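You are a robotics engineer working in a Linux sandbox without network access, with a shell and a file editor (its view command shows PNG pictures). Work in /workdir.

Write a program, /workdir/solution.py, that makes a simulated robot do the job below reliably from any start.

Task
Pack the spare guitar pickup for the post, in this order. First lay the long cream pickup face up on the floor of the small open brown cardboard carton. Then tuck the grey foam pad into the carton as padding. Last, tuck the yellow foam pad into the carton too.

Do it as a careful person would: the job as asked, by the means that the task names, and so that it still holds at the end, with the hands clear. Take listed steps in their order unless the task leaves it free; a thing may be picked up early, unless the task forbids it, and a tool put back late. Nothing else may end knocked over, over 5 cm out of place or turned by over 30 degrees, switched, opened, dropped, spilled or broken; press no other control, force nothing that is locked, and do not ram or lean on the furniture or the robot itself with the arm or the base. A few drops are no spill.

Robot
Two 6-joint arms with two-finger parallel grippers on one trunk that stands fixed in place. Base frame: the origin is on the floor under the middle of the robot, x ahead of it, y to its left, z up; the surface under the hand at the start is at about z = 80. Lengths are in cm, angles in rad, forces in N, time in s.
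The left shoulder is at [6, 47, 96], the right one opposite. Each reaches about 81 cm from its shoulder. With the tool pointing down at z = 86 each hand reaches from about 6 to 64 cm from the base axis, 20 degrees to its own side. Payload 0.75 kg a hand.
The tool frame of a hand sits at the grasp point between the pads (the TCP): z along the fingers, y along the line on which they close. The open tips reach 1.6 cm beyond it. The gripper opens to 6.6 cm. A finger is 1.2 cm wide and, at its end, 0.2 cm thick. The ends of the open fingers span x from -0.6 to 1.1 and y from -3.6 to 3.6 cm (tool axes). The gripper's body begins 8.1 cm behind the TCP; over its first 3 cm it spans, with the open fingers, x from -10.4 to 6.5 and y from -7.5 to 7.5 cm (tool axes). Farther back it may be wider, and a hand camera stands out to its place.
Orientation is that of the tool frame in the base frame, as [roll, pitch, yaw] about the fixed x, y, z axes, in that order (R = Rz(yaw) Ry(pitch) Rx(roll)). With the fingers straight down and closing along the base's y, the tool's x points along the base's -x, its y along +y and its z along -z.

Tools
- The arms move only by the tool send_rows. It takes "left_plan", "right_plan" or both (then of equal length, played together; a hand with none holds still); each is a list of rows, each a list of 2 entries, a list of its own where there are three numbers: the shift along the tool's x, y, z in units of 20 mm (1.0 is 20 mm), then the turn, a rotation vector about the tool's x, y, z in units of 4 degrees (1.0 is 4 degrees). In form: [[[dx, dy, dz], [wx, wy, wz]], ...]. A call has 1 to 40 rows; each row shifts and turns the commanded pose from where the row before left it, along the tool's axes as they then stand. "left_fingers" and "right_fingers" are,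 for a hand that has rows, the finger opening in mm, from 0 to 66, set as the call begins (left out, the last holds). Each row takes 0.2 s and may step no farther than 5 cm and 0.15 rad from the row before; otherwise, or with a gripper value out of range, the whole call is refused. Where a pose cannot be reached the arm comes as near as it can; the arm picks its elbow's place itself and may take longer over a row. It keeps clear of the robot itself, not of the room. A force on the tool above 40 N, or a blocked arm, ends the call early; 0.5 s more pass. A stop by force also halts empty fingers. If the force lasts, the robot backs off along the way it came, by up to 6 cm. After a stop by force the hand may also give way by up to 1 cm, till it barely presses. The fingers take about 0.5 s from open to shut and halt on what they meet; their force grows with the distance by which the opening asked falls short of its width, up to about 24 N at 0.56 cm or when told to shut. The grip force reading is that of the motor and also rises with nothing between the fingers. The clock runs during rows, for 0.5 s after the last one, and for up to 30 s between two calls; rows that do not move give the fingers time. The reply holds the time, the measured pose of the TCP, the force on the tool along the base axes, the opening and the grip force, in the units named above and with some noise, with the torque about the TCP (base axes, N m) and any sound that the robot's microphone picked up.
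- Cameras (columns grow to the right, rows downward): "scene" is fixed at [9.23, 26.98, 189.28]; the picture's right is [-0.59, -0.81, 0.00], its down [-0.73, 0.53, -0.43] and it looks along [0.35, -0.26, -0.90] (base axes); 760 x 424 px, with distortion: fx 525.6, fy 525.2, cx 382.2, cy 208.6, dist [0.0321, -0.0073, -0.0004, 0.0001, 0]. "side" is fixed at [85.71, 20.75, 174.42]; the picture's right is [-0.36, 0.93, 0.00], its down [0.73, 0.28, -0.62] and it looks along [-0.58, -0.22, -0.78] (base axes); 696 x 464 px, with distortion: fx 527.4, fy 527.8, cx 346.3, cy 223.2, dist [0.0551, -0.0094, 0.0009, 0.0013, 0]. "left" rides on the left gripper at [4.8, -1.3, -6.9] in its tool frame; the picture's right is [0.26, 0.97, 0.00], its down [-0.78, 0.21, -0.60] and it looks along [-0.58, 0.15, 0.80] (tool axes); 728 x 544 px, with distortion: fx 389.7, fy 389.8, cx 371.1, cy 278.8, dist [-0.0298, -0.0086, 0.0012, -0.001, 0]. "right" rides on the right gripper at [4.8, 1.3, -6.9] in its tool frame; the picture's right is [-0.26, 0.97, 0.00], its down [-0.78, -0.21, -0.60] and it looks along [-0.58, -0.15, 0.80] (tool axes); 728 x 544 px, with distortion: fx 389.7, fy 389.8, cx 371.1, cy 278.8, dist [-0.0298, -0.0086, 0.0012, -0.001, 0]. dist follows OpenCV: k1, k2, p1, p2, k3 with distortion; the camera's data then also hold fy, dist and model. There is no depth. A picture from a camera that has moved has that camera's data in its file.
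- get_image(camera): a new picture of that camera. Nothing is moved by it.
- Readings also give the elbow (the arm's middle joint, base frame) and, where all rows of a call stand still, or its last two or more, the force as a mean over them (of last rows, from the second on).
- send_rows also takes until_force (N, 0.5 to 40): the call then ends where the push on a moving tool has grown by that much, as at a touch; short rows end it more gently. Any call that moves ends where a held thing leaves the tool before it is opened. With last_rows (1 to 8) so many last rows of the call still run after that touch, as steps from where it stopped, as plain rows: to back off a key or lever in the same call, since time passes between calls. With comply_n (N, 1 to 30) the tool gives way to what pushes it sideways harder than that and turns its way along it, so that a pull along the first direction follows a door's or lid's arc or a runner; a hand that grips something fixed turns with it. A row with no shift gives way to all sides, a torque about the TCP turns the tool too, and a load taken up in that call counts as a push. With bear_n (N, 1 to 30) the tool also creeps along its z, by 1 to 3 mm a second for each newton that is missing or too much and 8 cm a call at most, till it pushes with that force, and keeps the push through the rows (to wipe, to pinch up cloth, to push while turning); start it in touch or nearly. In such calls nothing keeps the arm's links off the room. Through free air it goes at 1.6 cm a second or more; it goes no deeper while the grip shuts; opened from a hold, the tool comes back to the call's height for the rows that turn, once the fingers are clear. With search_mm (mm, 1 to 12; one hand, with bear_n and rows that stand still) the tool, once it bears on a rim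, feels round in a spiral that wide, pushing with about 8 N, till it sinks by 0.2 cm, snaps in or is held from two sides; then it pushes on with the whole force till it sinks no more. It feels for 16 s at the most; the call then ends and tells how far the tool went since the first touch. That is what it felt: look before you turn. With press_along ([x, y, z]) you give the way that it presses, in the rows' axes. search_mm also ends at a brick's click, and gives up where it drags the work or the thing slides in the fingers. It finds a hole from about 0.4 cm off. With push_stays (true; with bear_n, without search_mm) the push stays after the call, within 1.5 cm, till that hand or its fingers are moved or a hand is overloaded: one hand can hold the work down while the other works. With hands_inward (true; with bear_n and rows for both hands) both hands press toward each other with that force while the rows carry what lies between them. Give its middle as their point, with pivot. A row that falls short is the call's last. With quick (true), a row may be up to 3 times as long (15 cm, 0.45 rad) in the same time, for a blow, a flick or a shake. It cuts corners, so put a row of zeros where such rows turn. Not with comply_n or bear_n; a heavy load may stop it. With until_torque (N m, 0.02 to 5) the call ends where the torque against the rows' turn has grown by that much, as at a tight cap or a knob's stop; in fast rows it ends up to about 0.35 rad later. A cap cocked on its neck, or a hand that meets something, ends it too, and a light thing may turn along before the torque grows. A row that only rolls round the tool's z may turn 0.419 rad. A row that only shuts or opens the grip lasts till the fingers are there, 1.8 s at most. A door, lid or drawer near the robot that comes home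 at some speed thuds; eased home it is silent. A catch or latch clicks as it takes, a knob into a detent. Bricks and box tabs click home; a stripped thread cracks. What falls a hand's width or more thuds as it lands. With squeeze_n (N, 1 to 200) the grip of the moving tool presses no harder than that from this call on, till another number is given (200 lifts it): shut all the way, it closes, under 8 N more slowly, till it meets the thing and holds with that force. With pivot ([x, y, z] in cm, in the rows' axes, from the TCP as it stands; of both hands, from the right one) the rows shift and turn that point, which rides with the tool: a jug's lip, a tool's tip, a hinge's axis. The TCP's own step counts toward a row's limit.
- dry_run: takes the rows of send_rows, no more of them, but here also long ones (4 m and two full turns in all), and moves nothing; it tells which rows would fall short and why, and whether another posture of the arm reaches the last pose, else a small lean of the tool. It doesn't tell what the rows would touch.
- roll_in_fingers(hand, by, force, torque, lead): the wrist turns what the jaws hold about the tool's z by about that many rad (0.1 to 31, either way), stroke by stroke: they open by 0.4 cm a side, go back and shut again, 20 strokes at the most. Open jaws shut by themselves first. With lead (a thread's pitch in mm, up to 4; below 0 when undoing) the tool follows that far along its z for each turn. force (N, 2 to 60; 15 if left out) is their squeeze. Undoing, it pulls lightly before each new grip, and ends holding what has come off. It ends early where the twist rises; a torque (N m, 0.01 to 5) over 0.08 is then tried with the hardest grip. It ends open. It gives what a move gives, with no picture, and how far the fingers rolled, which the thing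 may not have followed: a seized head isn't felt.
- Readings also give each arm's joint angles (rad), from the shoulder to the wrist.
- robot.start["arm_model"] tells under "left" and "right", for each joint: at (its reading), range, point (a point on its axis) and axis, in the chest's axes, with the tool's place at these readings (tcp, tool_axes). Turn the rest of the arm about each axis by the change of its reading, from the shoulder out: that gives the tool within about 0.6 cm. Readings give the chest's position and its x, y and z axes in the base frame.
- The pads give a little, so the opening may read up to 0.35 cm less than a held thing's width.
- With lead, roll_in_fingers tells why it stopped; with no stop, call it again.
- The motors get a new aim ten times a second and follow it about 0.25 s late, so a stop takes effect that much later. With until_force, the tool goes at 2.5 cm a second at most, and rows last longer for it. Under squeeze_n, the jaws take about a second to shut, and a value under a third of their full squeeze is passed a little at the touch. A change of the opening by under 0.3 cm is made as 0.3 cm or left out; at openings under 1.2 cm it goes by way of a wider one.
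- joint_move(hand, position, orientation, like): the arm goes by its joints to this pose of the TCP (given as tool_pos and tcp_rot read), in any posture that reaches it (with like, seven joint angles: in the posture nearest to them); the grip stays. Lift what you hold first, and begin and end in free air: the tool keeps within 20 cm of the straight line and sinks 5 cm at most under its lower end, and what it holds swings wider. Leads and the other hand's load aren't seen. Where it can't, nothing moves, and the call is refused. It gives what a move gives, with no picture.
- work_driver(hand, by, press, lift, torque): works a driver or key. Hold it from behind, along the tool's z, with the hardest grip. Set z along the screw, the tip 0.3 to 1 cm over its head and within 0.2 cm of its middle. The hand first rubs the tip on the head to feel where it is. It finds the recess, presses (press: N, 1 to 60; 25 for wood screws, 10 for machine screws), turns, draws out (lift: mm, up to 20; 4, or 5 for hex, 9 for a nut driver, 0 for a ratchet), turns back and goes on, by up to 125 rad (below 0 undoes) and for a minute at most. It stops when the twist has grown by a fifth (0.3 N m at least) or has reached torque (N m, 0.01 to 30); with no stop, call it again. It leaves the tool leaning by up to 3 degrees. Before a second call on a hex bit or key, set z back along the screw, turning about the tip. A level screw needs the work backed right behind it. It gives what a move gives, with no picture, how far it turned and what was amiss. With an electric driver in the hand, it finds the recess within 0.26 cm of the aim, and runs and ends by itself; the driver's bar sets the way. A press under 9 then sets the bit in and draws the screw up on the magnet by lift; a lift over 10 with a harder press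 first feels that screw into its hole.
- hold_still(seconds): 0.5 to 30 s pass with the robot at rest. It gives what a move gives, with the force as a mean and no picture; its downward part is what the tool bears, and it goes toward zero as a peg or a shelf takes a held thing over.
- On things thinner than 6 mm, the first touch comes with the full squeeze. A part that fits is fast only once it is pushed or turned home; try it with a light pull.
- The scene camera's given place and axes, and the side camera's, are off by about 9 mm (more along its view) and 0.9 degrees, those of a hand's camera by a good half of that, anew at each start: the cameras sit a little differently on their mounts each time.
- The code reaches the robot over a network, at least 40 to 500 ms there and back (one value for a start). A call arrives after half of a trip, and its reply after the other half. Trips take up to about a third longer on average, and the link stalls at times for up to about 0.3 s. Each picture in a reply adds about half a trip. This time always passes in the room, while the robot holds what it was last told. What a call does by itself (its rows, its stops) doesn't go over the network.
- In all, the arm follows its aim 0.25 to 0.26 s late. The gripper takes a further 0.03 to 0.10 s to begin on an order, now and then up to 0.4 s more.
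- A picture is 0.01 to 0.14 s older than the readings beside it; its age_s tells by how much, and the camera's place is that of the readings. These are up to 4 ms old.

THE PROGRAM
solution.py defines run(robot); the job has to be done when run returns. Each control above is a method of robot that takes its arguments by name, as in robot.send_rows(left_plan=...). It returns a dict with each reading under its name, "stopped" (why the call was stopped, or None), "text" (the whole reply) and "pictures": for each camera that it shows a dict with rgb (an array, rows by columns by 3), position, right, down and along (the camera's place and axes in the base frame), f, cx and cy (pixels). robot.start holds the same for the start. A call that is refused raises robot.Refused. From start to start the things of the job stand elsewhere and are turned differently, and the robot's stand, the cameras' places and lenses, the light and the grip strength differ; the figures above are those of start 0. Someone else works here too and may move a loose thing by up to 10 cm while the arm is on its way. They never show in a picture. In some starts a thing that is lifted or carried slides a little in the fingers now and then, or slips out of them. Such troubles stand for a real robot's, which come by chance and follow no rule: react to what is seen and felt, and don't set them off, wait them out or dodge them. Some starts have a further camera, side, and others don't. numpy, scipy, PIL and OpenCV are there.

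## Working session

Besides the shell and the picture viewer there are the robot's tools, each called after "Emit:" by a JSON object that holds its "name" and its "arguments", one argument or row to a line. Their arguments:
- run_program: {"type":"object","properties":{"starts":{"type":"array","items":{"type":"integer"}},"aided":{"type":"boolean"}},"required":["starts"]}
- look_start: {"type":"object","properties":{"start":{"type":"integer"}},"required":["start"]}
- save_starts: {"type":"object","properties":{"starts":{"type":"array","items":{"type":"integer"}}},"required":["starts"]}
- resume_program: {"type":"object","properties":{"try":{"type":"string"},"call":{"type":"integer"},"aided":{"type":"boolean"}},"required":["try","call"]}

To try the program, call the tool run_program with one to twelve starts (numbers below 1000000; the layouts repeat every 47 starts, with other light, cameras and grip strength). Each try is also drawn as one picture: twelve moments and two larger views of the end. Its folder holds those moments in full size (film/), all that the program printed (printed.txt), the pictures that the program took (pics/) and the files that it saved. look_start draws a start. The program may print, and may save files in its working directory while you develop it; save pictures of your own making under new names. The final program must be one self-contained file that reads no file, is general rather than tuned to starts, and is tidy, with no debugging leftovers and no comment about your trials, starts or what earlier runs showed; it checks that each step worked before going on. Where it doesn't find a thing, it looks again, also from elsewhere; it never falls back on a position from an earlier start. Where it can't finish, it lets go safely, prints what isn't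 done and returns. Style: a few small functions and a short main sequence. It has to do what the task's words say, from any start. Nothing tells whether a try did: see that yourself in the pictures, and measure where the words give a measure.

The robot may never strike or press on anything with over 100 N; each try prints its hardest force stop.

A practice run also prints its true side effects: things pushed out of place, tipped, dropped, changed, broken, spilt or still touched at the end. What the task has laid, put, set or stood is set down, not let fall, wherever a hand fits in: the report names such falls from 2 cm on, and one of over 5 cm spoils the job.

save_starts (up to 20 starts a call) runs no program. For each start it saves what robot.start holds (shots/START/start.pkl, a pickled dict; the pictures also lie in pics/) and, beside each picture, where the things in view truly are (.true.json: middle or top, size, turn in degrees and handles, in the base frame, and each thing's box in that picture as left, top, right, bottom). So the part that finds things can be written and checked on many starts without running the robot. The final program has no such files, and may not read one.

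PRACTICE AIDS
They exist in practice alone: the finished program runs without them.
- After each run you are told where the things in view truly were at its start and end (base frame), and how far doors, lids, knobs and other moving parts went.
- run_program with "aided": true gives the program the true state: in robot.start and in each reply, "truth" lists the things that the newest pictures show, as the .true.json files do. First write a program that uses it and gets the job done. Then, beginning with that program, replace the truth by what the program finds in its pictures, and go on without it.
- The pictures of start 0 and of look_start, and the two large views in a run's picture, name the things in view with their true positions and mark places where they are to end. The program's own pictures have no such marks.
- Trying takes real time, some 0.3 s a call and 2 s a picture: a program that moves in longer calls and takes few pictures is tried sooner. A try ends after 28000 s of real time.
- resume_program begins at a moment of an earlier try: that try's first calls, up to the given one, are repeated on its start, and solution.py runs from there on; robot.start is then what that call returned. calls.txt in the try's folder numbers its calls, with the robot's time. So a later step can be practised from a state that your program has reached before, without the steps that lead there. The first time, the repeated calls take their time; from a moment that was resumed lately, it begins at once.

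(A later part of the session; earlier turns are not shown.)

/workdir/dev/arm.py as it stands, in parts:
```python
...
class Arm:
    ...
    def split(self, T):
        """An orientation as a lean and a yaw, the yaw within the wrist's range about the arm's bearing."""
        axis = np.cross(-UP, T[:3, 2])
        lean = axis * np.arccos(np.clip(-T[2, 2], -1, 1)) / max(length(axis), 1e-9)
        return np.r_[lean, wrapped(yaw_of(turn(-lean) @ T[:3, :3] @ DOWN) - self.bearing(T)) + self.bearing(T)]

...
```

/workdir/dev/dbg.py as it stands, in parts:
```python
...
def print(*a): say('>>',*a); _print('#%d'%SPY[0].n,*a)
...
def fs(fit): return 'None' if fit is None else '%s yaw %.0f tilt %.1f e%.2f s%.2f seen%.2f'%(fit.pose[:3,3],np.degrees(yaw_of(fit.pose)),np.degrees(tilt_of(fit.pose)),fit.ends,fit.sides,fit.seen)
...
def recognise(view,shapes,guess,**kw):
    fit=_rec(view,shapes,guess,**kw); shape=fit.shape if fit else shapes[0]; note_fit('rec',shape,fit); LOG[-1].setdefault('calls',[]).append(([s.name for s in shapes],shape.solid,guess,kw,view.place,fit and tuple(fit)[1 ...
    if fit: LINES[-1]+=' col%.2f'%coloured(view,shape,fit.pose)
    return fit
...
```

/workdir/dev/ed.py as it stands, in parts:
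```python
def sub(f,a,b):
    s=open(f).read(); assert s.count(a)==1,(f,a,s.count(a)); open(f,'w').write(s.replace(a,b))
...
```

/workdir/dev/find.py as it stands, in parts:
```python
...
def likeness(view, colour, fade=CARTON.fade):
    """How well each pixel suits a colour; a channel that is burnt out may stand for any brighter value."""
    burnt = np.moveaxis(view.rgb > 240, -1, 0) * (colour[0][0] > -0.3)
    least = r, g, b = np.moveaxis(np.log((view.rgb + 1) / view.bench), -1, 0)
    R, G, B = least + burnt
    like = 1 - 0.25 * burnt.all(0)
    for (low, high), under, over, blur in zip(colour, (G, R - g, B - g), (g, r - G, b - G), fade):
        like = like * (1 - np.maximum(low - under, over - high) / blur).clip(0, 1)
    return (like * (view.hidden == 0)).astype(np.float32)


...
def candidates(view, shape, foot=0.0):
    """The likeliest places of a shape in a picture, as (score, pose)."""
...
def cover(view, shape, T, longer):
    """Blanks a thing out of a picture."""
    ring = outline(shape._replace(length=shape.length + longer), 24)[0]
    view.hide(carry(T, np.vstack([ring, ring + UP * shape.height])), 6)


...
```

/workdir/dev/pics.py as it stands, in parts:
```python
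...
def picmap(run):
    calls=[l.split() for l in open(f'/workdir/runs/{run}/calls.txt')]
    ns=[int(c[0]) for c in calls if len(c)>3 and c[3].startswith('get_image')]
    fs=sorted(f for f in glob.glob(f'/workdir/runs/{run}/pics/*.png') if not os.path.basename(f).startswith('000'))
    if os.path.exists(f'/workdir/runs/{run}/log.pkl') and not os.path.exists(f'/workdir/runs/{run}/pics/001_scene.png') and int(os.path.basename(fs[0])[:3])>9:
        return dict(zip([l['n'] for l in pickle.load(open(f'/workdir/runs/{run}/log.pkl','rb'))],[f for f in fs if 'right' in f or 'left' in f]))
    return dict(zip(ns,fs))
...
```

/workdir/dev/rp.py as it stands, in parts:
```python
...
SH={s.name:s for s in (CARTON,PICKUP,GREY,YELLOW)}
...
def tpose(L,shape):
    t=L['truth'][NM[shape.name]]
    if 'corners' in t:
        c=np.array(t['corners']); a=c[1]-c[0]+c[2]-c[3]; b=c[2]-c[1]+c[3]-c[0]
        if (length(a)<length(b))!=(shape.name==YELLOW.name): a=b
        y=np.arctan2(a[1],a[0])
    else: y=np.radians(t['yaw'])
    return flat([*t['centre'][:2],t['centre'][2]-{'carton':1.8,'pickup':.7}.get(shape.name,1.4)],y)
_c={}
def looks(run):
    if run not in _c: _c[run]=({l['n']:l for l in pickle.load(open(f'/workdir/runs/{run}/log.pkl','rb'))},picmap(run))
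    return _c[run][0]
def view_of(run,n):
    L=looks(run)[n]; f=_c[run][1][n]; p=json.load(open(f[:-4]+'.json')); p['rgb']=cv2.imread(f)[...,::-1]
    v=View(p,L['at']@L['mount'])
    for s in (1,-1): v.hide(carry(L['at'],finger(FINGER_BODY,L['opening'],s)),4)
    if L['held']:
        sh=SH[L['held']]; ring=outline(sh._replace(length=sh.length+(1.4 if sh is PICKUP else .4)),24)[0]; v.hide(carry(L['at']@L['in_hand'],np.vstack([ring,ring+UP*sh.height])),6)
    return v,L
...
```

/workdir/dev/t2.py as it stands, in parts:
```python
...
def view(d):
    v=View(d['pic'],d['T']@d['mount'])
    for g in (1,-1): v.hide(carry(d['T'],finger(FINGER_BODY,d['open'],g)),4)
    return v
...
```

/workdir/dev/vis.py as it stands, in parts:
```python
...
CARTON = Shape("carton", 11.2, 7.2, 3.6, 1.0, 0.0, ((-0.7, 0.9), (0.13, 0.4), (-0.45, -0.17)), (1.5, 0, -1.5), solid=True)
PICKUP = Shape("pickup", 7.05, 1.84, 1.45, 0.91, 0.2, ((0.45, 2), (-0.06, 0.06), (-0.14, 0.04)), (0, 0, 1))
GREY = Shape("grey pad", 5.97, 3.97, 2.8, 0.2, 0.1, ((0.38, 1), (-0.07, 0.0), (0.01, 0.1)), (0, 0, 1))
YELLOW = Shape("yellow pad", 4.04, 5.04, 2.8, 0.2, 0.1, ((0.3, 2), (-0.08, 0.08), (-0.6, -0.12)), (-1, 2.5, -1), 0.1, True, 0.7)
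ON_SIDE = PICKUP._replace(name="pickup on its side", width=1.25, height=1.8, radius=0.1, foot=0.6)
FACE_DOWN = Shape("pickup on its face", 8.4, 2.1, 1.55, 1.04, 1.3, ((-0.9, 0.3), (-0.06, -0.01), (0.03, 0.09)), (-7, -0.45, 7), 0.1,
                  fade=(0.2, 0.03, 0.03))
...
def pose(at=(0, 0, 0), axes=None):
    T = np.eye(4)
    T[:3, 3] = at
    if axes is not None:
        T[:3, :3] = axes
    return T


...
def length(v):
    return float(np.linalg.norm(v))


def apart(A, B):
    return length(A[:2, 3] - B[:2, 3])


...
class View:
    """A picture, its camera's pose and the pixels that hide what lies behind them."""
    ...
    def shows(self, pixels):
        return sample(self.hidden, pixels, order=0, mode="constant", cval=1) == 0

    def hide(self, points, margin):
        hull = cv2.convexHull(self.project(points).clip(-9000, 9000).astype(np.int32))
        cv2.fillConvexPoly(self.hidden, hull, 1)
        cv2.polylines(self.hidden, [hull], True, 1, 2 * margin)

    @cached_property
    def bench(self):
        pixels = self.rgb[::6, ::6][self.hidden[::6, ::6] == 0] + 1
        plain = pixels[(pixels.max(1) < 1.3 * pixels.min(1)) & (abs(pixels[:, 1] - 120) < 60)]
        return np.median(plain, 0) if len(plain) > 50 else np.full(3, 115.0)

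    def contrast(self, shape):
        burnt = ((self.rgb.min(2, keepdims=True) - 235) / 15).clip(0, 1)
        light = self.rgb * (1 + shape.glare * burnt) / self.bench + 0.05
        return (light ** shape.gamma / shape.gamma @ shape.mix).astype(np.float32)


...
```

```bash
cd /workdir/dev; grep -n "lying\|>>\|== " ../runs/020_start31/log.txt | cut -c1-330 | tail -30; echo; grep -n -B8 -A6 ">> Trying" ../runs/020_start31/log.txt | cut -c1-220
```

```text
100:#78 t98 == recover
102:#79 t100 == survey yellow pad
106:#82 t108 == fetch yellow pad
107:#82 t108 == search 
112:#89 t118 == pick_up right yellow pad 
122:#99 t127 == spot right   
124:#99 t127 == set_down right  
133:#108 t147 == pick_up left yellow pad 
156:#119 t159 >> Trying again: the left arm stopped: stopped in row 7 (left hand): the held thing left the tool; the commanded pose is now the measured one
157:#119 t159 == recover
159:#120 t161 == set_down left  
166:#127 t170 == survey yellow pad
170:#129 t173    lying yellow pad None droop [-1.51  2.57  0.  ] TRUTH carton [52.8 12.5] -30 z81.8 | pick [-0.72  2.24] z81.1 yaw-0 top81.9 0 | grey [-2.01 -0.93] z81.8 yaw-0 top83.2 
171:#129 t173 == fetch yellow pad
174:#131 t177 == pick_up left yellow pad 
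184:#141 t186 == put_in yellow pad 
185:#141 t186 == hover left  
196:#149 t195 == let_go left   
201:#154 t200 == survey yellow pad
205:#156 t202    lying yellow pad (array([ 2.63, -1.11,  2.23]), array([ -2., -14.])) droop [-1.51  2.57  0.  ] TRUTH carton [52.8 12.5] -30 z81.8 | pick [-0.72  2.24] z81.1 yaw-0 top81.9 0 | grey [-2.01 -0.93] z81.8 yaw-2 top83.2  | yell [ 3.09 -0.76] z83.4 yaw-1 top85.3 
206:#156 t202 == press yellow pad  
212:#161 t212 == survey yellow pad
216:#163 t214    lying yellow pad (array([ 2.4 , -0.89,  1.39]), array([3., 4.])) droop [-1.51  2.57  0.  ] TRUTH carton [52.9 12.5] -30 z81.8 | pick [-0.8   2.19] z81.1 yaw-0 top81.9 0 | grey [-2.09 -0.98] z81.8 yaw-2 top83.2  | yell [ 3.19 -0.93] z82.0 yaw2 top83.6 
217:#163 t214 == press yellow pad  
223:#168 t222 == survey yellow pad
227:#170 t225    lying yellow pad (array([ 2.37, -0.85,  1.33]), array([2., 4.])) droop [-1.51  2.57  0.  ] TRUTH carton [52.9 12.5] -30 z81.8 | pick [-0.8   2.19] z81.1 yaw0 top81.9 0 | grey [-2.09 -0.98] z81.8 yaw-1 top83.2  | yell [ 3.19 -0.93] z82.0 yaw3 top83.7 
228:#170 t225 == press yellow pad  
234:#175 t233 == survey yellow pad
238:#177 t235    lying yellow pad (array([ 2.43, -0.89,  1.27]), array([4., 3.])) droop [-1.51  2.57  0.  ] TRUTH carton [52.9 12.4] -30 z81.8 | pick [-0.85  2.28] z81.1 yaw-0 top81.9 0 | grey [-2.14 -0.89] z81.8 yaw1 top83.2  | yell [ 3.06 -0.89] z82.0 yaw3 top83.8 
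239:#177 t235 == recover

91-#71 t87    lying grey pad (array([-2.09, -0.97,  0.53]), array([-2.,  0.])) droop [-1.51  2.57  0.  ] TRUTH carton [52.8 12.5] -30 z81.8 | pick [-0.72  2.24] z81.1 yaw-0 top81.9 0 | grey [-2.01 -0.93] z81.8 yaw-0 top8
92-#71 t87 == survey yellow pad
93-#72 t89    l to [49.17 14.69 90.09] err [0.09 0.05 0.19] rot 0.5 tilt 10 F [ 19. -15.  -0.] o 6.6 0.1
94-#73 t89    fit rec carton [52.55 12.36 79.67] yaw -33 tilt 1.8 e1.00 s0.99 seen1.00 col0.84
95-#73 t89 == fetch yellow pad
96-#74 t93    l to [ 24.01  49.99 100.  ] err [-0.67 -0.42  0.08] rot 1.4 tilt 0 F [11. -0.  5.] o 6.6 0.1
97-#77 t98    r to [43.53 -6.34 90.69] err [-0.17 -0.09  0.39] rot 0.1 tilt 6 F [ -8. -11.  -0.] o 6.6 0.0
98-#78 t98    fit rec yellow pad None
99:#78 t98 >> Trying again: the yellow pad is not where it was
100-#78 t98 == recover
101-#79 t100    r to [43.36 -6.42 91.08] err [ 0.01  0.04 -0.  ] rot 0.1 tilt 6 F [-5. -7.  0.] o 6.6 0.1
102-#79 t100 == survey yellow pad
103-#80 t104    r to [ 23.99 -50.01 100.  ] err [-0.07 -0.08  0.03] rot 1.4 tilt 0 F [11. -1.  3.] o 6.6 0.0
104-#81 t108    l to [49.17 14.53 90.1 ] err [-0.08  0.14  0.18] rot 0.4 tilt 10 F [-16.  13.  -4.] o 6.6 0.1
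105-#82 t108    fit rec carton [52.56 12.4  79.62] yaw -33 tilt 1.6 e1.00 s0.99 seen1.00 col0.79
--
148-left_opening: 3.64
149-left_gripper_force: 2.3
150-left_joint angles: [0.988, 0.661, 0.0, 1.197, 0.096, 1.11, -0.747]
151-left_elbow: [18.69, 27.72, 116.0]
152-right_tool_pos: [24.23, -49.89, 102.02]
153-right_tcp_rot: [3.14, 0.035, -2.688]
154-right_ft_force: [2.1, 0.7,
155-#119 t159    l to [35.23 -0.21 87.3 ] err [-0.15  0.18 -1.06] rot 0.5 tilt 10 F [ 5. -8.  3.] o 3.64 2.3
156:#119 t159 >> Trying again: the left arm stopped: stopped in row 7 (left hand): the held thing left the tool; the commanded pose is now the measured one
157-#119 t159 == recover
158-#120 t161    l to [35.08 -0.04 88.  ] err [-0.14  0.03  0.35] rot 0.5 tilt 10 F [ 4. -5. -6.] o 3.64 2.4
159-#120 t161 == set_down left  
160-#121 t162    l to [35.2  -0.03 86.73] err [-0.1  -0.05  0.57] rot 1.0 tilt 10 F [ 3. -4.  7.] o 3.64 2.4
161-#122 t164    l to [35.2  -0.03 82.43] err [ 0.05  0.06 -0.11] rot 0.3 tilt 10 F [ 1. -3.  5.] o 3.64 1.9
162-#123 t165    l to [35.2  -0.03 81.13] err [ 0.12 -0.07  0.15] rot 0.2 tilt 10 F [ 2. -3.  6.] o 3.67 2.6
```

```bash
cd /workdir/dev; sed -n 108,166p ../runs/020_start31/log.txt | cut -c1-260; ls ../runs/020_start31; cat pics.py
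```

```text
#83 t112    l to [ 24.01  49.99 100.  ] err [-0.63 -0.35  0.05] rot 1.4 tilt 0 F [11.  0.  4.] o 6.6 0.0
#85 t112    where {'carton': array([52.56, 12.4 ]), 'yellow pad': array([46.25, -4.25])}
#88 t118    r to [43.53 -6.34 90.69] err [-0.16 -0.02  0.36] rot 0.3 tilt 6 F [-17. -20.  -5.] o 6.6 0.1
#89 t118    fit rec yellow pad [45.42 -4.94 79.87] yaw 34 tilt 2.3 e1.00 s1.00 seen1.00 col0.84
#89 t118 == pick_up right yellow pad 
#90 t120    r to [45.12 -5.14 86.87] err [-0.01  0.07  0.36] rot 0.3 tilt 4 F [-22. -22.  -4.] o 6.6 0.1
#91 t120    fit rec yellow pad [45.41 -4.89 79.84] yaw 34 tilt 0.7 e1.00 s1.00 seen1.00 col0.94
#92 t121    r to [45.27 -4.99 84.14] err [0.04 0.03 0.08] rot 0.3 tilt 4 F [-5. -5.  3.] o 6.6 0.0
#93 t121    fit rec yellow pad [45.47 -4.84 79.85] yaw 34 tilt 0.9 e1.00 s1.00 seen1.00 col0.94
#94 t123    r to [45.47 -4.84 81.65] err [0.03 0.01 0.26] rot 0.2 tilt 4 F [6. 7. 7.] o 6.6 0.1
#95 t123    fit rec yellow pad [45.46 -4.82 79.83] yaw 34 tilt 1.2 e1.00 s1.00 seen1.00 col0.99
#97 t125    hold yellow pad [-0.02 -0.23  0.27] [ 0. -1.  1.] e0.95 s0.33 col0.87 in_hand [0.52 0.   3.67] true [0.36 0.33 2.  ] 
#98 t127    r to [45.48 -4.87 87.3 ] err [ 0.01 -0.12 -0.86] rot 0.9 tilt 4 F [-4. -4. -9.] o 3.43 1.9
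#99 t127    hold yellow pad [-0.01 -0.38 -0.08] [-3. -0.  0.] e0.82 s0.53 col0.84 in_hand [0.52 0.   3.67] true [0.36 0.35 2.14] 
#99 t127 == spot right   
#99 t127    spot [35.5 -0.5] 87.46286136971568
#99 t127 == set_down right  
#100 t131    r to [35.5  -0.47 87.58] err [0.01 0.24 0.71] rot 0.8 tilt 4 F [16. 25.  1.] o 3.43 2.6
#101 t133    r to [35.5  -0.47 83.28] err [ 0.11 -0.07 -0.06] rot 0.2 tilt 4 F [2. 4. 6.] o 3.43 1.6
#102 t134    r to [35.5  -0.47 81.98] err [0.02 0.11 0.02] rot 0.2 tilt 4 F [3. 6. 6.] o 3.43 2.2
#104 t136    pic o 6.6 TRUTH carton [52.8 12.5] -30 z81.8 | pick [-0.72  2.24] z81.1 yaw-0 top81.9 0 | grey [-2.01 -0.93] z81.8 yaw-0 top83.2  
#105 t138    r to [35.39 -0.32 88.  ] err [-0.05 -0.05  0.04] rot 0.4 tilt 4 F [-3. -4. -9.] o 6.6 0.0
#106 t143    r to [ 23.99 -50.01 100.  ] err [-0.01  0.04  0.23] rot 1.8 tilt 0 F [ 5.  0. -5.] o 6.6 0.0
#107 t147    l to [35.68  3.52 90.43] err [0.11 0.02 0.18] rot 0.6 tilt 10 F [-11.  16.  -3.] o 6.6 0.0
#108 t147    fit rec yellow pad [35.04  0.15 79.52] yaw -97 tilt 1.0 e1.00 s1.00 seen1.00 col0.37
#108 t147 == pick_up left yellow pad 
#109 t149    l to [35.15  1.06 86.52] err [ 0.34 -0.08  0.18] rot 1.0 tilt 10 F [-10.  17.   0.] o 6.6 0.1
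#110 t149    fit rec yellow pad [35.19  0.04 79.51] yaw -97 tilt 0.1 e1.00 s1.00 seen1.00 col0.98
#111 t150    l to [35.25  0.48 83.81] err [-0.14  0.15 -0.29] rot 0.7 tilt 10 F [ 3. -3.  6.] o 6.6 0.2
#112 t150    fit rec yellow pad [35.19 -0.1  79.53] yaw -97 tilt 0.8 e1.00 s1.00 seen1.00 col1.00
#113 t152    l to [35.19 -0.1  81.33] err [ 0.26 -0.24  0.35] rot 0.8 tilt 10 F [-3.  6.  3.] o 6.6 0.1
#114 t153    l to [35.22  0.17 82.83] err [-0.15  0.2  -0.24] rot 0.7 tilt 10 F [ 12. -19.  -5.] o 6.6 0.0
#115 t155    l to [35.19 -0.1  81.33] err [-0.01 -0.02 -0.08] rot 0.3 tilt 10 F [-11.  17.   2.] o 6.6 0.0
#116 t155    fit rec yellow pad [35.23 -0.18 79.56] yaw -97 tilt 1.0 e1.00 s1.00 seen0.93 col0.96
#118 t156    hold yellow pad [-0.01  0.17 -0.02] [-1. -7. -1.] e0.87 s0.35 col0.99 in_hand [0.57 0.   3.28] true [0.45 0.06 1.5 ] 
#119 t159 TEXT clock: 159.0
left_tool_pos: [35.07, -0.1, 87.87]
left_tcp_rot: [3.093, 0.189, 1.438]
left_ft_force: [4.8, -7.5, 3.1]
left_ft_torque: [0.35, 0.16, -0.04]
left_opening: 3.64
left_gripper_force: 2.3
left_joint angles: [0.988, 0.661, 0.0, 1.197, 0.096, 1.11, -0.747]
left_elbow: [18.69, 27.72, 116.0]
right_tool_pos: [24.23, -49.89, 102.02]
right_tcp_rot: [3.14, 0.035, -2.688]
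right_ft_force: [2.1, 0.7,
#119 t159    l to [35.23 -0.21 87.3 ] err [-0.15  0.18 -1.06] rot 0.5 tilt 10 F [ 5. -8.  3.] o 3.64 2.3
#119 t159 >> Trying again: the left arm stopped: stopped in row 7 (left hand): the held thing left the tool; the commanded pose is now the measured one
#119 t159 == recover
#120 t161    l to [35.08 -0.04 88.  ] err [-0.14  0.03  0.35] rot 0.5 tilt 10 F [ 4. -5. -6.] o 3.64 2.4
#120 t161 == set_down left  
#121 t162    l to [35.2  -0.03 86.73] err [-0.1  -0.05  0.57] rot 1.0 tilt 10 F [ 3. -4.  7.] o 3.64 2.4
#122 t164    l to [35.2  -0.03 82.43] err [ 0.05  0.06 -0.11] rot 0.3 tilt 10 F [ 1. -3.  5.] o 3.64 1.9
#123 t165    l to [35.2  -0.03 81.13] err [ 0.12 -0.07  0.15] rot 0.2 tilt 10 F [ 2. -3.  6.] o 3.67 2.6
#125 t167    pic o 6.56 TRUTH carton [52.8 12.5] -30 z81.8 | pick [-0.72  2.24] z81.1 yaw-0 top81.9 0 | grey [-2.01 -0.93] z81.8 yaw-0 top83.2  
#126 t169    l to [35.26 -0.03 88.  ] err [-0.01  0.16 -0.08] rot 0.3 tilt 10 F [-1.  1. -8.] o 6.56 0.1
#127 t170    l to [35.25  0.13 88.  ] err [ 0.09 -0.1   0.24] rot 0.3 tilt 9 F [-2.  3. -9.] o 6.56 0.1
#127 t170 == survey yellow pad
calls.txt
film
film.png
log.pkl
log.txt
moves.pkl
pics
printed.txt
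solution.py
import sys,glob,os,pickle,cv2,numpy as np
def picmap(run):
    calls=[l.split() for l in open(f'/workdir/runs/{run}/calls.txt')]
    ns=[int(c[0]) for c in calls if len(c)>3 and c[3].startswith('get_image')]
    fs=sorted(f for f in glob.glob(f'/workdir/runs/{run}/pics/*.png') if not os.path.basename(f).startswith('000'))
    if os.path.exists(f'/workdir/runs/{run}/log.pkl') and not os.path.exists(f'/workdir/runs/{run}/pics/001_scene.png') and int(os.path.basename(fs[0])[:3])>9:
        return dict(zip([l['n'] for l in pickle.load(open(f'/workdir/runs/{run}/log.pkl','rb'))],[f for f in fs if 'right' in f or 'left' in f]))
    return dict(zip(ns,fs))
if __name__=='__main__':
    cols,sc=int(sys.argv[1]),float(sys.argv[2]); ims=[]
    for a in sys.argv[3:]:
        if '_' in a: run=a; m=picmap(run); continue
        im=cv2.resize(cv2.imread(m[int(a)]),(int(728*sc),int(544*sc)),interpolation=cv2.INTER_AREA); cv2.putText(im,run[4:]+' '+a,(4,16),0,.5,(0,255,0),1); ims.append(im)
    while len(ims)%cols: ims.append(ims[0]*0)
    cv2.imwrite('/tmp/m1.png',np.vstack([np.hstack(ims[i:i+cols]) for i in range(0,len(ims),cols)]))
```

```bash
cd /workdir/dev; python3 pics.py 3 0.6 020_start31 78 117 124 163 170 177; ls ../runs/020_start31/film
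```

```text
00_0s.png
01_13s.png
02_30s.png
03_53s.png
04_74s.png
05_93s.png
06_108s.png
07_120s.png
08_143s.png
09_179s.png
10_212s.png
11_240s.pngTraceback (most recent call last):
  File "/workdir/dev/pics.py", line 13, in <module>
    im=cv2.resize(cv2.imread(m[int(a)]),(int(728*sc),int(544*sc)),interpolation=cv2.INTER_AREA); cv2.putText(im,run[4:]+' '+a,(4,16),0,.5,(0,255,0),1); ims.append(im)
                             ~^^^^^^^^
KeyError: 117
```

View /tmp/m1.png

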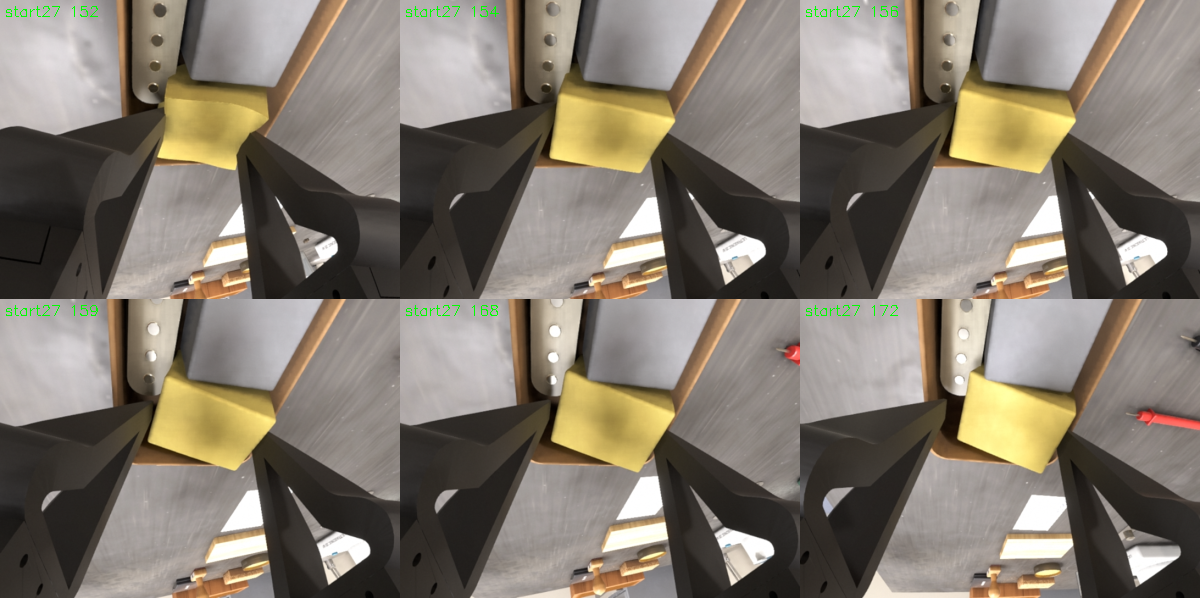

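```bash
cd /workdir/dev; python3 pics.py 3 0.6 020_start31 78 118 125 163 170 177
```

```text
(no output)
```

View /tmp/m1.png

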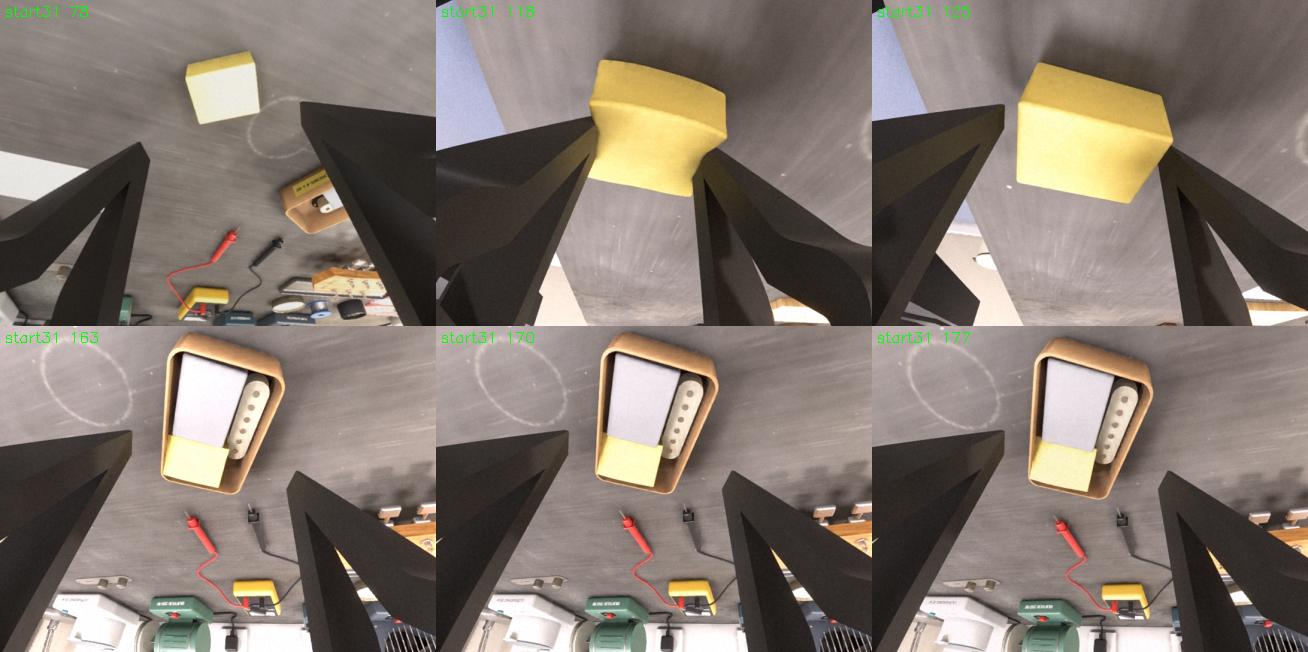

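```bash
cd /workdir/dev; cat rp.py; python3 pics.py 2 0.8 020_start31 78 89; python3 - <<'E'
import cv2,numpy as np,sys
sys.path.insert(0,'/workdir/dev')
from pics import picmap
m=picmap('020_start31')
for n in (78,89,108):
    im=cv2.imread(m[n])[...,::-1]
    print(n,m[n],np.median(im.reshape(-1,3),0),im[150,370],im[100,370],im[170,360])
E
```

```text
import sys,pickle,json,glob,os,cv2,numpy as np
from pics import picmap
exec(''.join(open(f).read() for f in ('vis.py','find.py','kin.py','arm.py','job.py')))
np.set_printoptions(precision=2,suppress=True,linewidth=200)
SH={s.name:s for s in (CARTON,PICKUP,GREY,YELLOW)}
NM={CARTON.name:'open screw carton',PICKUP.name:'cream spare pickup',GREY.name:'grey foam cleaning pad',YELLOW.name:'yellow foam wax applicator'}
def tpose(L,shape):
    t=L['truth'][NM[shape.name]]
    if 'corners' in t:
        c=np.array(t['corners']); a=c[1]-c[0]+c[2]-c[3]; b=c[2]-c[1]+c[3]-c[0]
        if (length(a)<length(b))!=(shape.name==YELLOW.name): a=b
        y=np.arctan2(a[1],a[0])
    else: y=np.radians(t['yaw'])
    return flat([*t['centre'][:2],t['centre'][2]-{'carton':1.8,'pickup':.7}.get(shape.name,1.4)],y)
_c={}
def looks(run):
    if run not in _c: _c[run]=({l['n']:l for l in pickle.load(open(f'/workdir/runs/{run}/log.pkl','rb'))},picmap(run))
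    return _c[run][0]
def view_of(run,n):
    L=looks(run)[n]; f=_c[run][1][n]; p=json.load(open(f[:-4]+'.json')); p['rgb']=cv2.imread(f)[...,::-1]
    v=View(p,L['at']@L['mount'])
    for s in (1,-1): v.hide(carry(L['at'],finger(FINGER_BODY,L['opening'],s)),4)
    if L['held']:
        sh=SH[L['held']]; ring=outline(sh._replace(length=sh.length+(1.4 if sh is PICKUP else .4)),24)[0]; v.hide(carry(L['at']@L['in_hand'],np.vstack([ring,ring+UP*sh.height])),6)
    return v,L
def draw(v,items,crop=None,im=None):
    im=np.ascontiguousarray((v.rgb if im is None else im).clip(0,255).astype(np.uint8)[...,::-1])
    for sh,T,col in items:
        r=outline(sh,60)[0]
        for h in (sh.height,)+((0,) if sh.solid else ()): cv2.polylines(im,[(v.project(carry(T,r+UP*h))*4).clip(-9e4,9e4).astype(np.int32)],True,col,1,cv2.LINE_AA,2)
    if crop is not None:
        c=v.project(crop[:3,3]+UP*1.5).astype(int); im=cv2.copyMakeBorder(im,400,400,400,400,cv2.BORDER_CONSTANT)[c[1]+250:c[1]+550,c[0]+250:c[0]+550]
    return im
def sheet(ims,cols,sc=1):
    ims=[cv2.resize(i,None,fx=sc,fy=sc,interpolation=cv2.INTER_AREA) for i in ims]
    while len(ims)%cols: ims.append(ims[0]*0)
    cv2.imwrite('/tmp/m1.png',np.vstack([np.hstack(ims[i:i+cols]) for i in range(0,len(ims),cols)]))
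def fs(fit): return 'None' if fit is None else '%s yaw %.0f tilt %.1f e%.2f s%.2f seen%.2f'%(fit.pose[:3,3],np.degrees(yaw_of(fit.pose)),np.degrees(tilt_of(fit.pose)),fit.ends,fit.sides,fit.seen)
78 /workdir/runs/020_start31/pics/093_right.png [129. 119. 111.] [239 236 229] [191 168  91] [238 237 223]
89 /workdir/runs/020_start31/pics/106_right.png [143. 133. 123.] [251 251 242] [207 181  95] [255 255 246]
108 /workdir/runs/020_start31/pics/129_left.png [145. 133. 129.] [245 240 221] [71 61 52] [244 238 217]
```

View /tmp/m1.png

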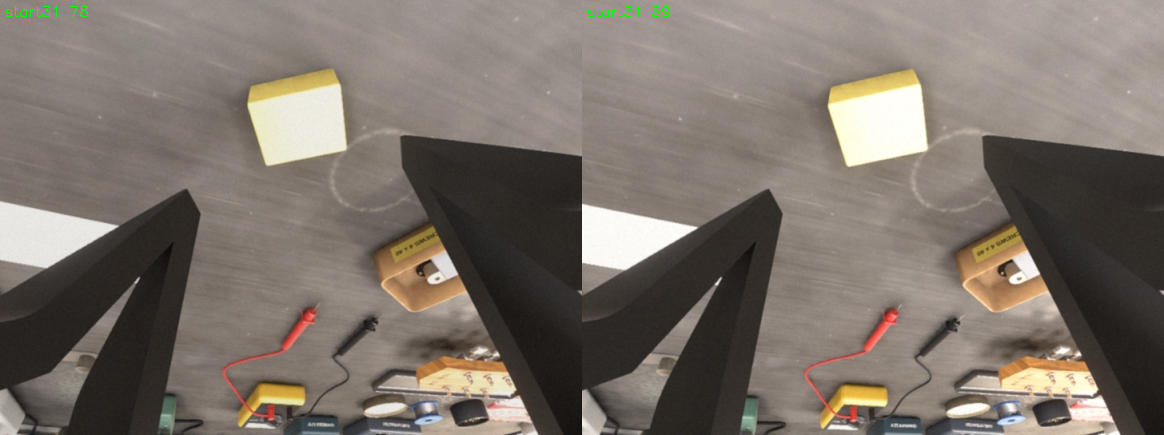

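```bash
cd /workdir/dev; cat t12.py t13.py; ls ../shots | wc -l; python3 - <<'E'
import glob,cv2,numpy as np
np.set_printoptions(precision=0,suppress=True,linewidth=200)
for cam in ('left','right','scene','side'):
    o=[]
    for f in sorted(glob.glob('/workdir/runs/01[89]_*/pics/*_%s.png'%cam))[::3]:
        im=cv2.GaussianBlur(cv2.imread(f)[...,::-1].astype(np.float32),(0,0),.8)
        o.append(np.percentile(im[::3,::3],99.8,axis=(0,1)))
    o=np.array(o); print(cam,len(o)); print(np.percentile(o,[0,2,10,25,50,75,90],axis=0).T)
E
```

```text
from rp import *
ims=[]
for run,ns in (('016_start4',(53,61,63)),('014_start10',(35,)),('014_start12',(195,)),('015_start13',(82,))):
  for n in ns:
    v,L=view_of(run,n); T=tpose(L,PICKUP); T[2,3]=80
    like=likeness(v,FACE_DOWN.colour,FACE_DOWN.fade)
    c=v.contrast(FACE_DOWN); c=(c-np.median(c))*200+128
    ims+= [draw(v,[(FACE_DOWN,T,(0,255,0))]), draw(v,[],im=np.dstack([like*255]*3)),draw(v,[],im=np.dstack([c]*3))]
    px=v.project(carry(T,[[x,0,1.55] for x in (-2,0,2)])); print(run,n,v.bench,[np.round([np.log(g/v.bench[1]),np.log(r/g*v.bench[1]/v.bench[0]),np.log(b/g*v.bench[1]/v.bench[2])],2) for r,g,b in np.array([sample(v.rgb[...,k],px) for k in range(3)]).T])
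sheet(ims,6,.3)
from rp import *
from multiprocessing import Pool
cases=[]
for d in sorted(glob.glob('/workdir/runs/01[456]_*')):
    run=d.split('/')[-1]; seen=set()
    for n,L in looks(run).items():
        t=L['truth'].get(NM['pickup'])
        if not t or t['tilt']<170 or L['held'] or t['centre'][2]<80: continue
        for names,solid,guess,kw,place,fit in L.get('calls',[]):
            if FACE_DOWN.name in names and length(guess[:2,3]-t['centre'][:2])<7 and solid==False and abs(guess[2,3]-80.4)>1e-3 and 'radius' not in kw:
                h=round(carry(L['at'],TIP)[2]-80); key=(L['side'],min(h,9),tuple(np.round(np.array(t['centre'])/3)))
                if key not in seen: seen.add(key); cases.append((run,n,guess,kw,h))
def f(c):
    run,n,guess,kw,h=c; v,L=view_of(run,n); T=tpose(L,PICKUP); o='%s %3d h%2d'%(run,n,h)
    for mix in ((-7,0,7),(-7,-.6,7),(-7,-1.2,7),(-5,-1.5,5)):
        sh=FACE_DOWN._replace(mix=mix); kw=dict(kw,need=.4,lean=.06,tint=0.1)
        fit=recognise(v,[sh],guess,**kw)
        o+=' | '+('None'.ljust(27) if fit is None else 'd%.1f %4.1f z%.1f e%.2f s%.2f'%(apart(fit.pose,T),carry(inv(T),fit.pose[:3,3])[1],fit.pose[2,3],fit.ends,fit.sides))
    return o
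with Pool(8) as p: print('\n'.join(p.map(f,cases)))
34
left 120
[[193. 213. 231. 246. 255. 255. 255.]
 [188. 196. 219. 237. 255. 255. 255.]
 [193. 196. 222. 238. 254. 255. 255.]]
right 190
[[173. 188. 239. 251. 255. 255. 255.]
 [151. 182. 231. 244. 255. 255. 255.]
 [162. 184. 209. 238. 253. 255. 255.]]
scene 20
[[238. 240. 248. 254. 255. 255. 255.]
 [231. 234. 239. 250. 255. 255. 255.]
 [213. 224. 243. 248. 255. 255. 255.]]
side 13
[[213. 215. 225. 253. 255. 255. 255.]
 [212. 214. 227. 253. 255. 255. 255.]
 [203. 210. 232. 249. 254. 255. 255.]]
```

```bash
cd /workdir/dev; mkdir -p old/v11; cp vis.py find.py kin.py arm.py job.py dbg.py old/v11/; cat ed.py; python3 - <<'E'
import sys; sys.path.insert(0,'.')
from ed import *
sub('vis.py','''    def contrast(self, shape):
        burnt = ((self.rgb.min(2, keepdims=True) - 235) / 15).clip(0, 1)
        light = self.rgb * (1 + shape.glare * burnt) / self.bench + 0.05
''','''    @cached_property
    def burnt(self):
        """How nearly each channel of each pixel is burnt out, from 0 to 1."""
        ceiling = np.percentile(self.rgb[::3, ::3], 99.8, axis=(0, 1)).clip(228, 252)
        return ((self.rgb - ceiling + 17) / 15).clip(0, 1)

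    def contrast(self, shape):
        light = self.rgb * (1 + shape.glare * self.burnt.min(2, keepdims=True)) / self.bench + 0.05
''')
sub('find.py','np.moveaxis(view.rgb > 240, -1, 0)','np.moveaxis(view.burnt > 0.33, -1, 0)')
E
cat > t14.py <<'E'
from rp import *
from multiprocessing import Pool
ALL={s.name:s for s in (CARTON,PICKUP,GREY,YELLOW,ON_SIDE,FACE_DOWN)}
runs=[d.split('/')[-1] for p in sys.argv[1:] for d in sorted(glob.glob('/workdir/runs/%s_*'%p))]
def f(run):
    cv2.setNumThreads(1); o=[]; cnt=0
    for n,L in looks(run).items():
        for names,solid,guess,kw,place,fit in L.get('calls',[]):
            v,_=view_of(run,n); v.place=place
            if names[0]=='pickup' and len(names)>1 and 'radius' not in kw and GREY.name in L['where']: cover(v,GREY,L['where'][GREY.name],1.0)
            shapes=[ALL[k]._replace(solid=False) if 'lift' in kw else ALL[k] for k in names]
            new=recognise(v,shapes,guess,**kw); cnt+=1
            if (new is None)!=(fit is None): o.append('%s #%d %s old %s new %s'%(run,n,names[0],fit and (fit[0][:3,3],fit[1:]),fs(new)))
            elif new is not None and length(new.pose[:3,3]-fit[0][:3,3])>.25: o.append('%s #%d %s moved %s old e%.2f s%.2f new %s'%(run,n,names[0],new.pose[:3,3]-fit[0][:3,3],fit[1],fit[2],fs(new)))
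    return cnt,o
with Pool(8) as p:
    R=p.map(f,runs,1); print(sum(r[0] for r in R)); print('\n'.join(x for r in R for x in r[1]))
E
nproc; time OMP_NUM_THREADS=1 python3 t14.py 018 019 020
```

```text
def sub(f,a,b):
    s=open(f).read(); assert s.count(a)==1,(f,a,s.count(a)); open(f,'w').write(s.replace(a,b))
def between(f,a,b,new):
    s=open(f).read(); i=s.index(a); j=s.index(b,i) if b else len(s); open(f,'w').write(s[:i]+new+s[j:])
2
752
020_start31 #78 yellow pad old None new [45.39 -4.95 79.8 ] yaw 34 tilt 1.4 e1.00 s1.00 seen1.00
real	0m36.045s
user	1m7.524s
sys	0m2.192s
```

```bash
cd /workdir/dev; cat > t15.py <<'E'
from rp import *
from multiprocessing import Pool
def f(run):
    cv2.setNumThreads(1)
    L=looks(run); m=_c[run][1]; first=min(L); o=[]
    fs_=[f for n,f in m.items() if n<first and ('scene' in f or 'side' in f)]
    truth=json.load(open(glob.glob(f'/workdir/runs/{run}/pics/000_scene*.json')[0])) if 0 else L[first]['truth']
    for f in fs_:
        p=json.load(open(f[:-4]+'.json')); p['rgb']=cv2.imread(f)[...,::-1]; v=View(p); s=''
        for sh in SH.values():
            c=candidates(v,sh); T=tpose(L[first],sh); good=[x for x,P in c if apart(P,T)<4]; bad=[x for x,P in c if apart(P,T)>=4]
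            g,b=max(good,default=0),max(bad,default=0)
            if g<.6 or g-b<.15: s+=' %s %.2f/%.2f'%(sh.name,g,b)
        if s: o.append(run+' '+f[-9:-4]+s)
    return o
runs=[d.split('/')[-1] for p in sys.argv[1:] for d in sorted(glob.glob('/workdir/runs/%s_*'%p))]
with Pool(2) as p: print('\n'.join(x for r in p.map(f,runs,1) for x in r))
E
OMP_NUM_THREADS=1 python3 t15.py 018 019 020; echo OLD; cd old/v11; cp ../../{rp,pics,t15}.py .; OMP_NUM_THREADS=1 python3 t15.py 018 019 020
```

```text
OLDmultiprocessing.pool.RemoteTraceback: 
"""
Traceback (most recent call last):
  File "/workdir/dev/t15.py", line 5, in f
    L=looks(run); m=_c[run][1]; first=min(L); o=[]
                    ^^
NameError: name '_c' is not defined
"""

The above exception was the direct cause of the following exception:

Traceback (most recent call last):
  File "/workdir/dev/t15.py", line 17, in <module>
    with Pool(2) as p: print('\n'.join(x for r in p.map(f,runs,1) for x in r))
                                                  ~~~~~^^^^^^^^^^
NameError: name '_c' is not defined
multiprocessing.pool.RemoteTraceback: 
"""
Traceback (most recent call last):
  File "/workdir/dev/old/v11/t15.py", line 5, in f
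    L=looks(run); m=_c[run][1]; first=min(L); o=[]
                    ^^
NameError: name '_c' is not defined
"""

The above exception was the direct cause of the following exception:

Traceback (most recent call last):
  File "/workdir/dev/old/v11/t15.py", line 17, in <module>
    with Pool(2) as p: print('\n'.join(x for r in p.map(f,runs,1) for x in r))
                                                  ~~~~~^^^^^^^^^^
NameError: name '_c' is not defined
```

```bash
cd /workdir/dev; sed -i 's/m=_c\[run\]\[1\]/m=picmap(run)/' t15.py; OMP_NUM_THREADS=1 python3 t15.py 018 019 020; echo OLD; cd old/v11; cp ../../{rp,pics,t15}.py .; OMP_NUM_THREADS=1 python3 t15.py 018 019 020
```

```text
018_start17 scene yellow pad 0.80/0.85
018_start21 scene yellow pad 0.78/0.65
019_start24 _side yellow pad 0.78/0.74
019_start29 scene yellow pad 0.80/0.86
019_start29 _side yellow pad 0.78/0.69
020_start18 _side yellow pad 0.76/0.63
020_start31 scene yellow pad 0.76/0.67
020_start32 _side yellow pad 0.75/0.65
OLD
018_start17 scene yellow pad 0.80/0.85
018_start21 scene yellow pad 0.78/0.65
019_start24 _side yellow pad 0.78/0.73
019_start29 scene yellow pad 0.80/0.86
019_start29 _side yellow pad 0.78/0.69
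020_start18 _side yellow pad 0.76/0.63
020_start31 scene yellow pad 0.76/0.67
020_start32 _side yellow pad 0.75/0.65
```

```bash
cd /workdir/runs; grep -c "lying" 01[89]_*/log.txt 020_*/log.txt | awk -F: '{s+=$2} END {print s}'; grep "lying.* None" 01[6789]_*/log.txt 020_*/log.txt | cut -c1-260; grep -h ">>" 01[89]_*/log.txt 020_*/log.txt | cut -d' ' -f3- | sed 's/row [0-9]*//' | cut -c1-150 | sort | uniq -c; grep -c "== press grey" 01[89]_*/log.txt 020_*/log.txt | tr '\n' ' '
```

```text
124
016_start10/log.txt:#28 t37    lying pickup None droop [-2.69  1.05  0.  ] TRUTH carton [ 43.3 -23.3] 33 z81.8
016_start10/log.txt:#49 t64    lying pickup None droop [-2.73  1.2   0.  ] TRUTH carton [ 43.3 -23.3] 33 z81.8
016_start10/log.txt:#97 t132    lying pickup None droop [-2.65  1.25  0.  ] TRUTH carton [ 43.3 -23.4] 34 z81.8
016_start4/log.txt:#28 t40    lying pickup None droop [ 3.51 -0.98  0.  ] TRUTH carton [47.9 15.5] -65 z81.8
016_start4/log.txt:#51 t74    lying pickup None droop [ 3.8 -0.9  0. ] TRUTH carton [47.9 15.5] -65 z81.8
016_start4/log.txt:#67 t106    lying pickup None droop [ 3.42 -1.09  0.  ] TRUTH carton [47.9 15.5] -65 z81.8
016_start4/log.txt:#75 t126    lying pickup None droop [ 3.19 -1.26  0.  ] TRUTH carton [47.9 15.5] -65 z81.8
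016_start4/log.txt:#87 t154    lying pickup None droop [ 3.45 -1.23  0.  ] TRUTH carton [47.9 15.5] -65 z81.8
016_start4/log.txt:#98 t176    lying pickup None droop [ 3.28 -1.28  0.  ] TRUTH carton [47.9 15.5] -65 z81.8
016_start4/log.txt:#127 t235    lying pickup None droop [ 3.07 -1.77  0.  ] TRUTH carton [47.9 15.5] -65 z81.8
016_start4/log.txt:#139 t263    lying pickup None droop [ 3.54 -1.03  0.  ] TRUTH carton [47.9 15.5] -65 z81.8
016_start4/log.txt:#164 t316    lying pickup None droop [ 3.36 -1.48  0.  ] TRUTH carton [47.9 15.5] -65 z81.8
016_start4/log.txt:#189 t369    lying pickup None droop [ 3.45 -1.09  0.  ] TRUTH carton [47.9 15.5] -65 z81.8
016_start4/log.txt:#214 t422    lying pickup None droop [ 3.57 -1.32  0.  ] TRUTH carton [47.9 15.5] -65 z81.8
016_start4/log.txt:#239 t476    lying pickup None droop [ 3.51 -1.51  0.  ] TRUTH carton [47.9 15.5] -65 z81.8
016_start4/log.txt:#264 t529    lying pickup None droop [ 3.13 -1.6   0.  ] TRUTH carton [47.9 15.5] -65 z81.8
016_start7/log.txt:#21 t37    lying pickup None droop [-0.45 -3.43  0.  ] TRUTH carton [47.1 -1. ] 55 z81.8
016_start7/log.txt:#35 t58    lying pickup None droop [-0.46 -3.54  0.  ] TRUTH carton [47.1 -1. ] 55 z81.8
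016_start7/log.txt:#58 t92    lying pickup None droop [-0.55 -3.54  0.  ] TRUTH carton [50.5  0.2] 57 z81.8
016_start7/log.txt:#106 t164    lying pickup None droop [-0.73 -3.57  0.  ] TRUTH carton [50.8  0.1] 57 z81.8
016_start7/log.txt:#117 t180    lying pickup None droop [-0.71 -3.6   0.  ] TRUTH carton [50.8  0.1] 57 z81.8
016_start7/log.txt:#144 t220    lying pickup None droop [-0.46 -3.49  0.  ] TRUTH carton [50.8  0.1] 57 z81.8
016_start7/log.txt:#171 t258    lying pickup None droop [-0.32 -3.51  0.  ] TRUTH carton [50.8  0.1] 57 z81.8
018_start14/log.txt:#22 t39    lying pickup None droop [-0.3   3.04  0.  ] TRUTH carton [43.5 19.7] -96 z81.8
018_start14/log.txt:#34 t62    lying pickup None droop [-0.13  3.26  0.  ] TRUTH carton [43.5 19.7] -96 z81.8
019_start27/log.txt:#20 t32    lying pickup None droop [ 1.74 -0.67  0.  ] TRUTH carton [45.8  4.4] -95 z81.8
019_start29/log.txt:#37 t57    lying pickup None droop [0.89 1.72 0.  ] TRUTH carton [47.   2.3] -69 z81.8
019_start30/log.txt:#36 t54    lying pickup None droop [ 2.24 -2.16  0.  ] TRUTH carton [ 48.4 -17.4] 78 z81.8
020_start27/log.txt:#20 t32    lying pickup None droop [ 1.64 -0.72  0.  ] TRUTH carton [45.8  4.4] -95 z81.8
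020_start31/log.txt:#129 t173    lying yellow pad None droop [-1.51  2.57  0.  ] TRUTH carton [52.8 12.5] -30 z81.8 | pick [-0.72  2.24] z81.1 yaw-0 top81.9 0 | grey [-2.01 -0.93] z81.8 yaw-0 top83.2 
      4 >> Trying again: the carton is not where it was
      3 >> Trying again: the left arm stopped: stopped in  (left hand): the held thing left the tool; the commanded pose is now the measured one
      4 >> Trying again: the pickup is not where it was
      1 >> Trying again: the right arm stopped: stopped in  (right hand): the held thing left the tool; the commanded pose is now the measured one
      2 >> Trying again: the yellow pad is not where it was
018_start14/log.txt:0 018_start15/log.txt:0 018_start17/log.txt:0 018_start18/log.txt:0 018_start19/log.txt:0 018_start20/log.txt:0 018_start21/log.txt:0 018_start22/log.txt:0 019_start23/log.txt:0 019_start24/log.txt:0 019_start25/log.txt:0 019_start26/log.txt:0 019_start27/log.txt:0 019_start28/log.txt:0 019_start29/log.txt:0 019_start30/log.txt:0 020_start16/log.txt:0 020_start18/log.txt:0 020_start27/log.txt:0 020_start31/log.txt:0 020_start32/log.txt:0 020_start33/log.txt:0 
```

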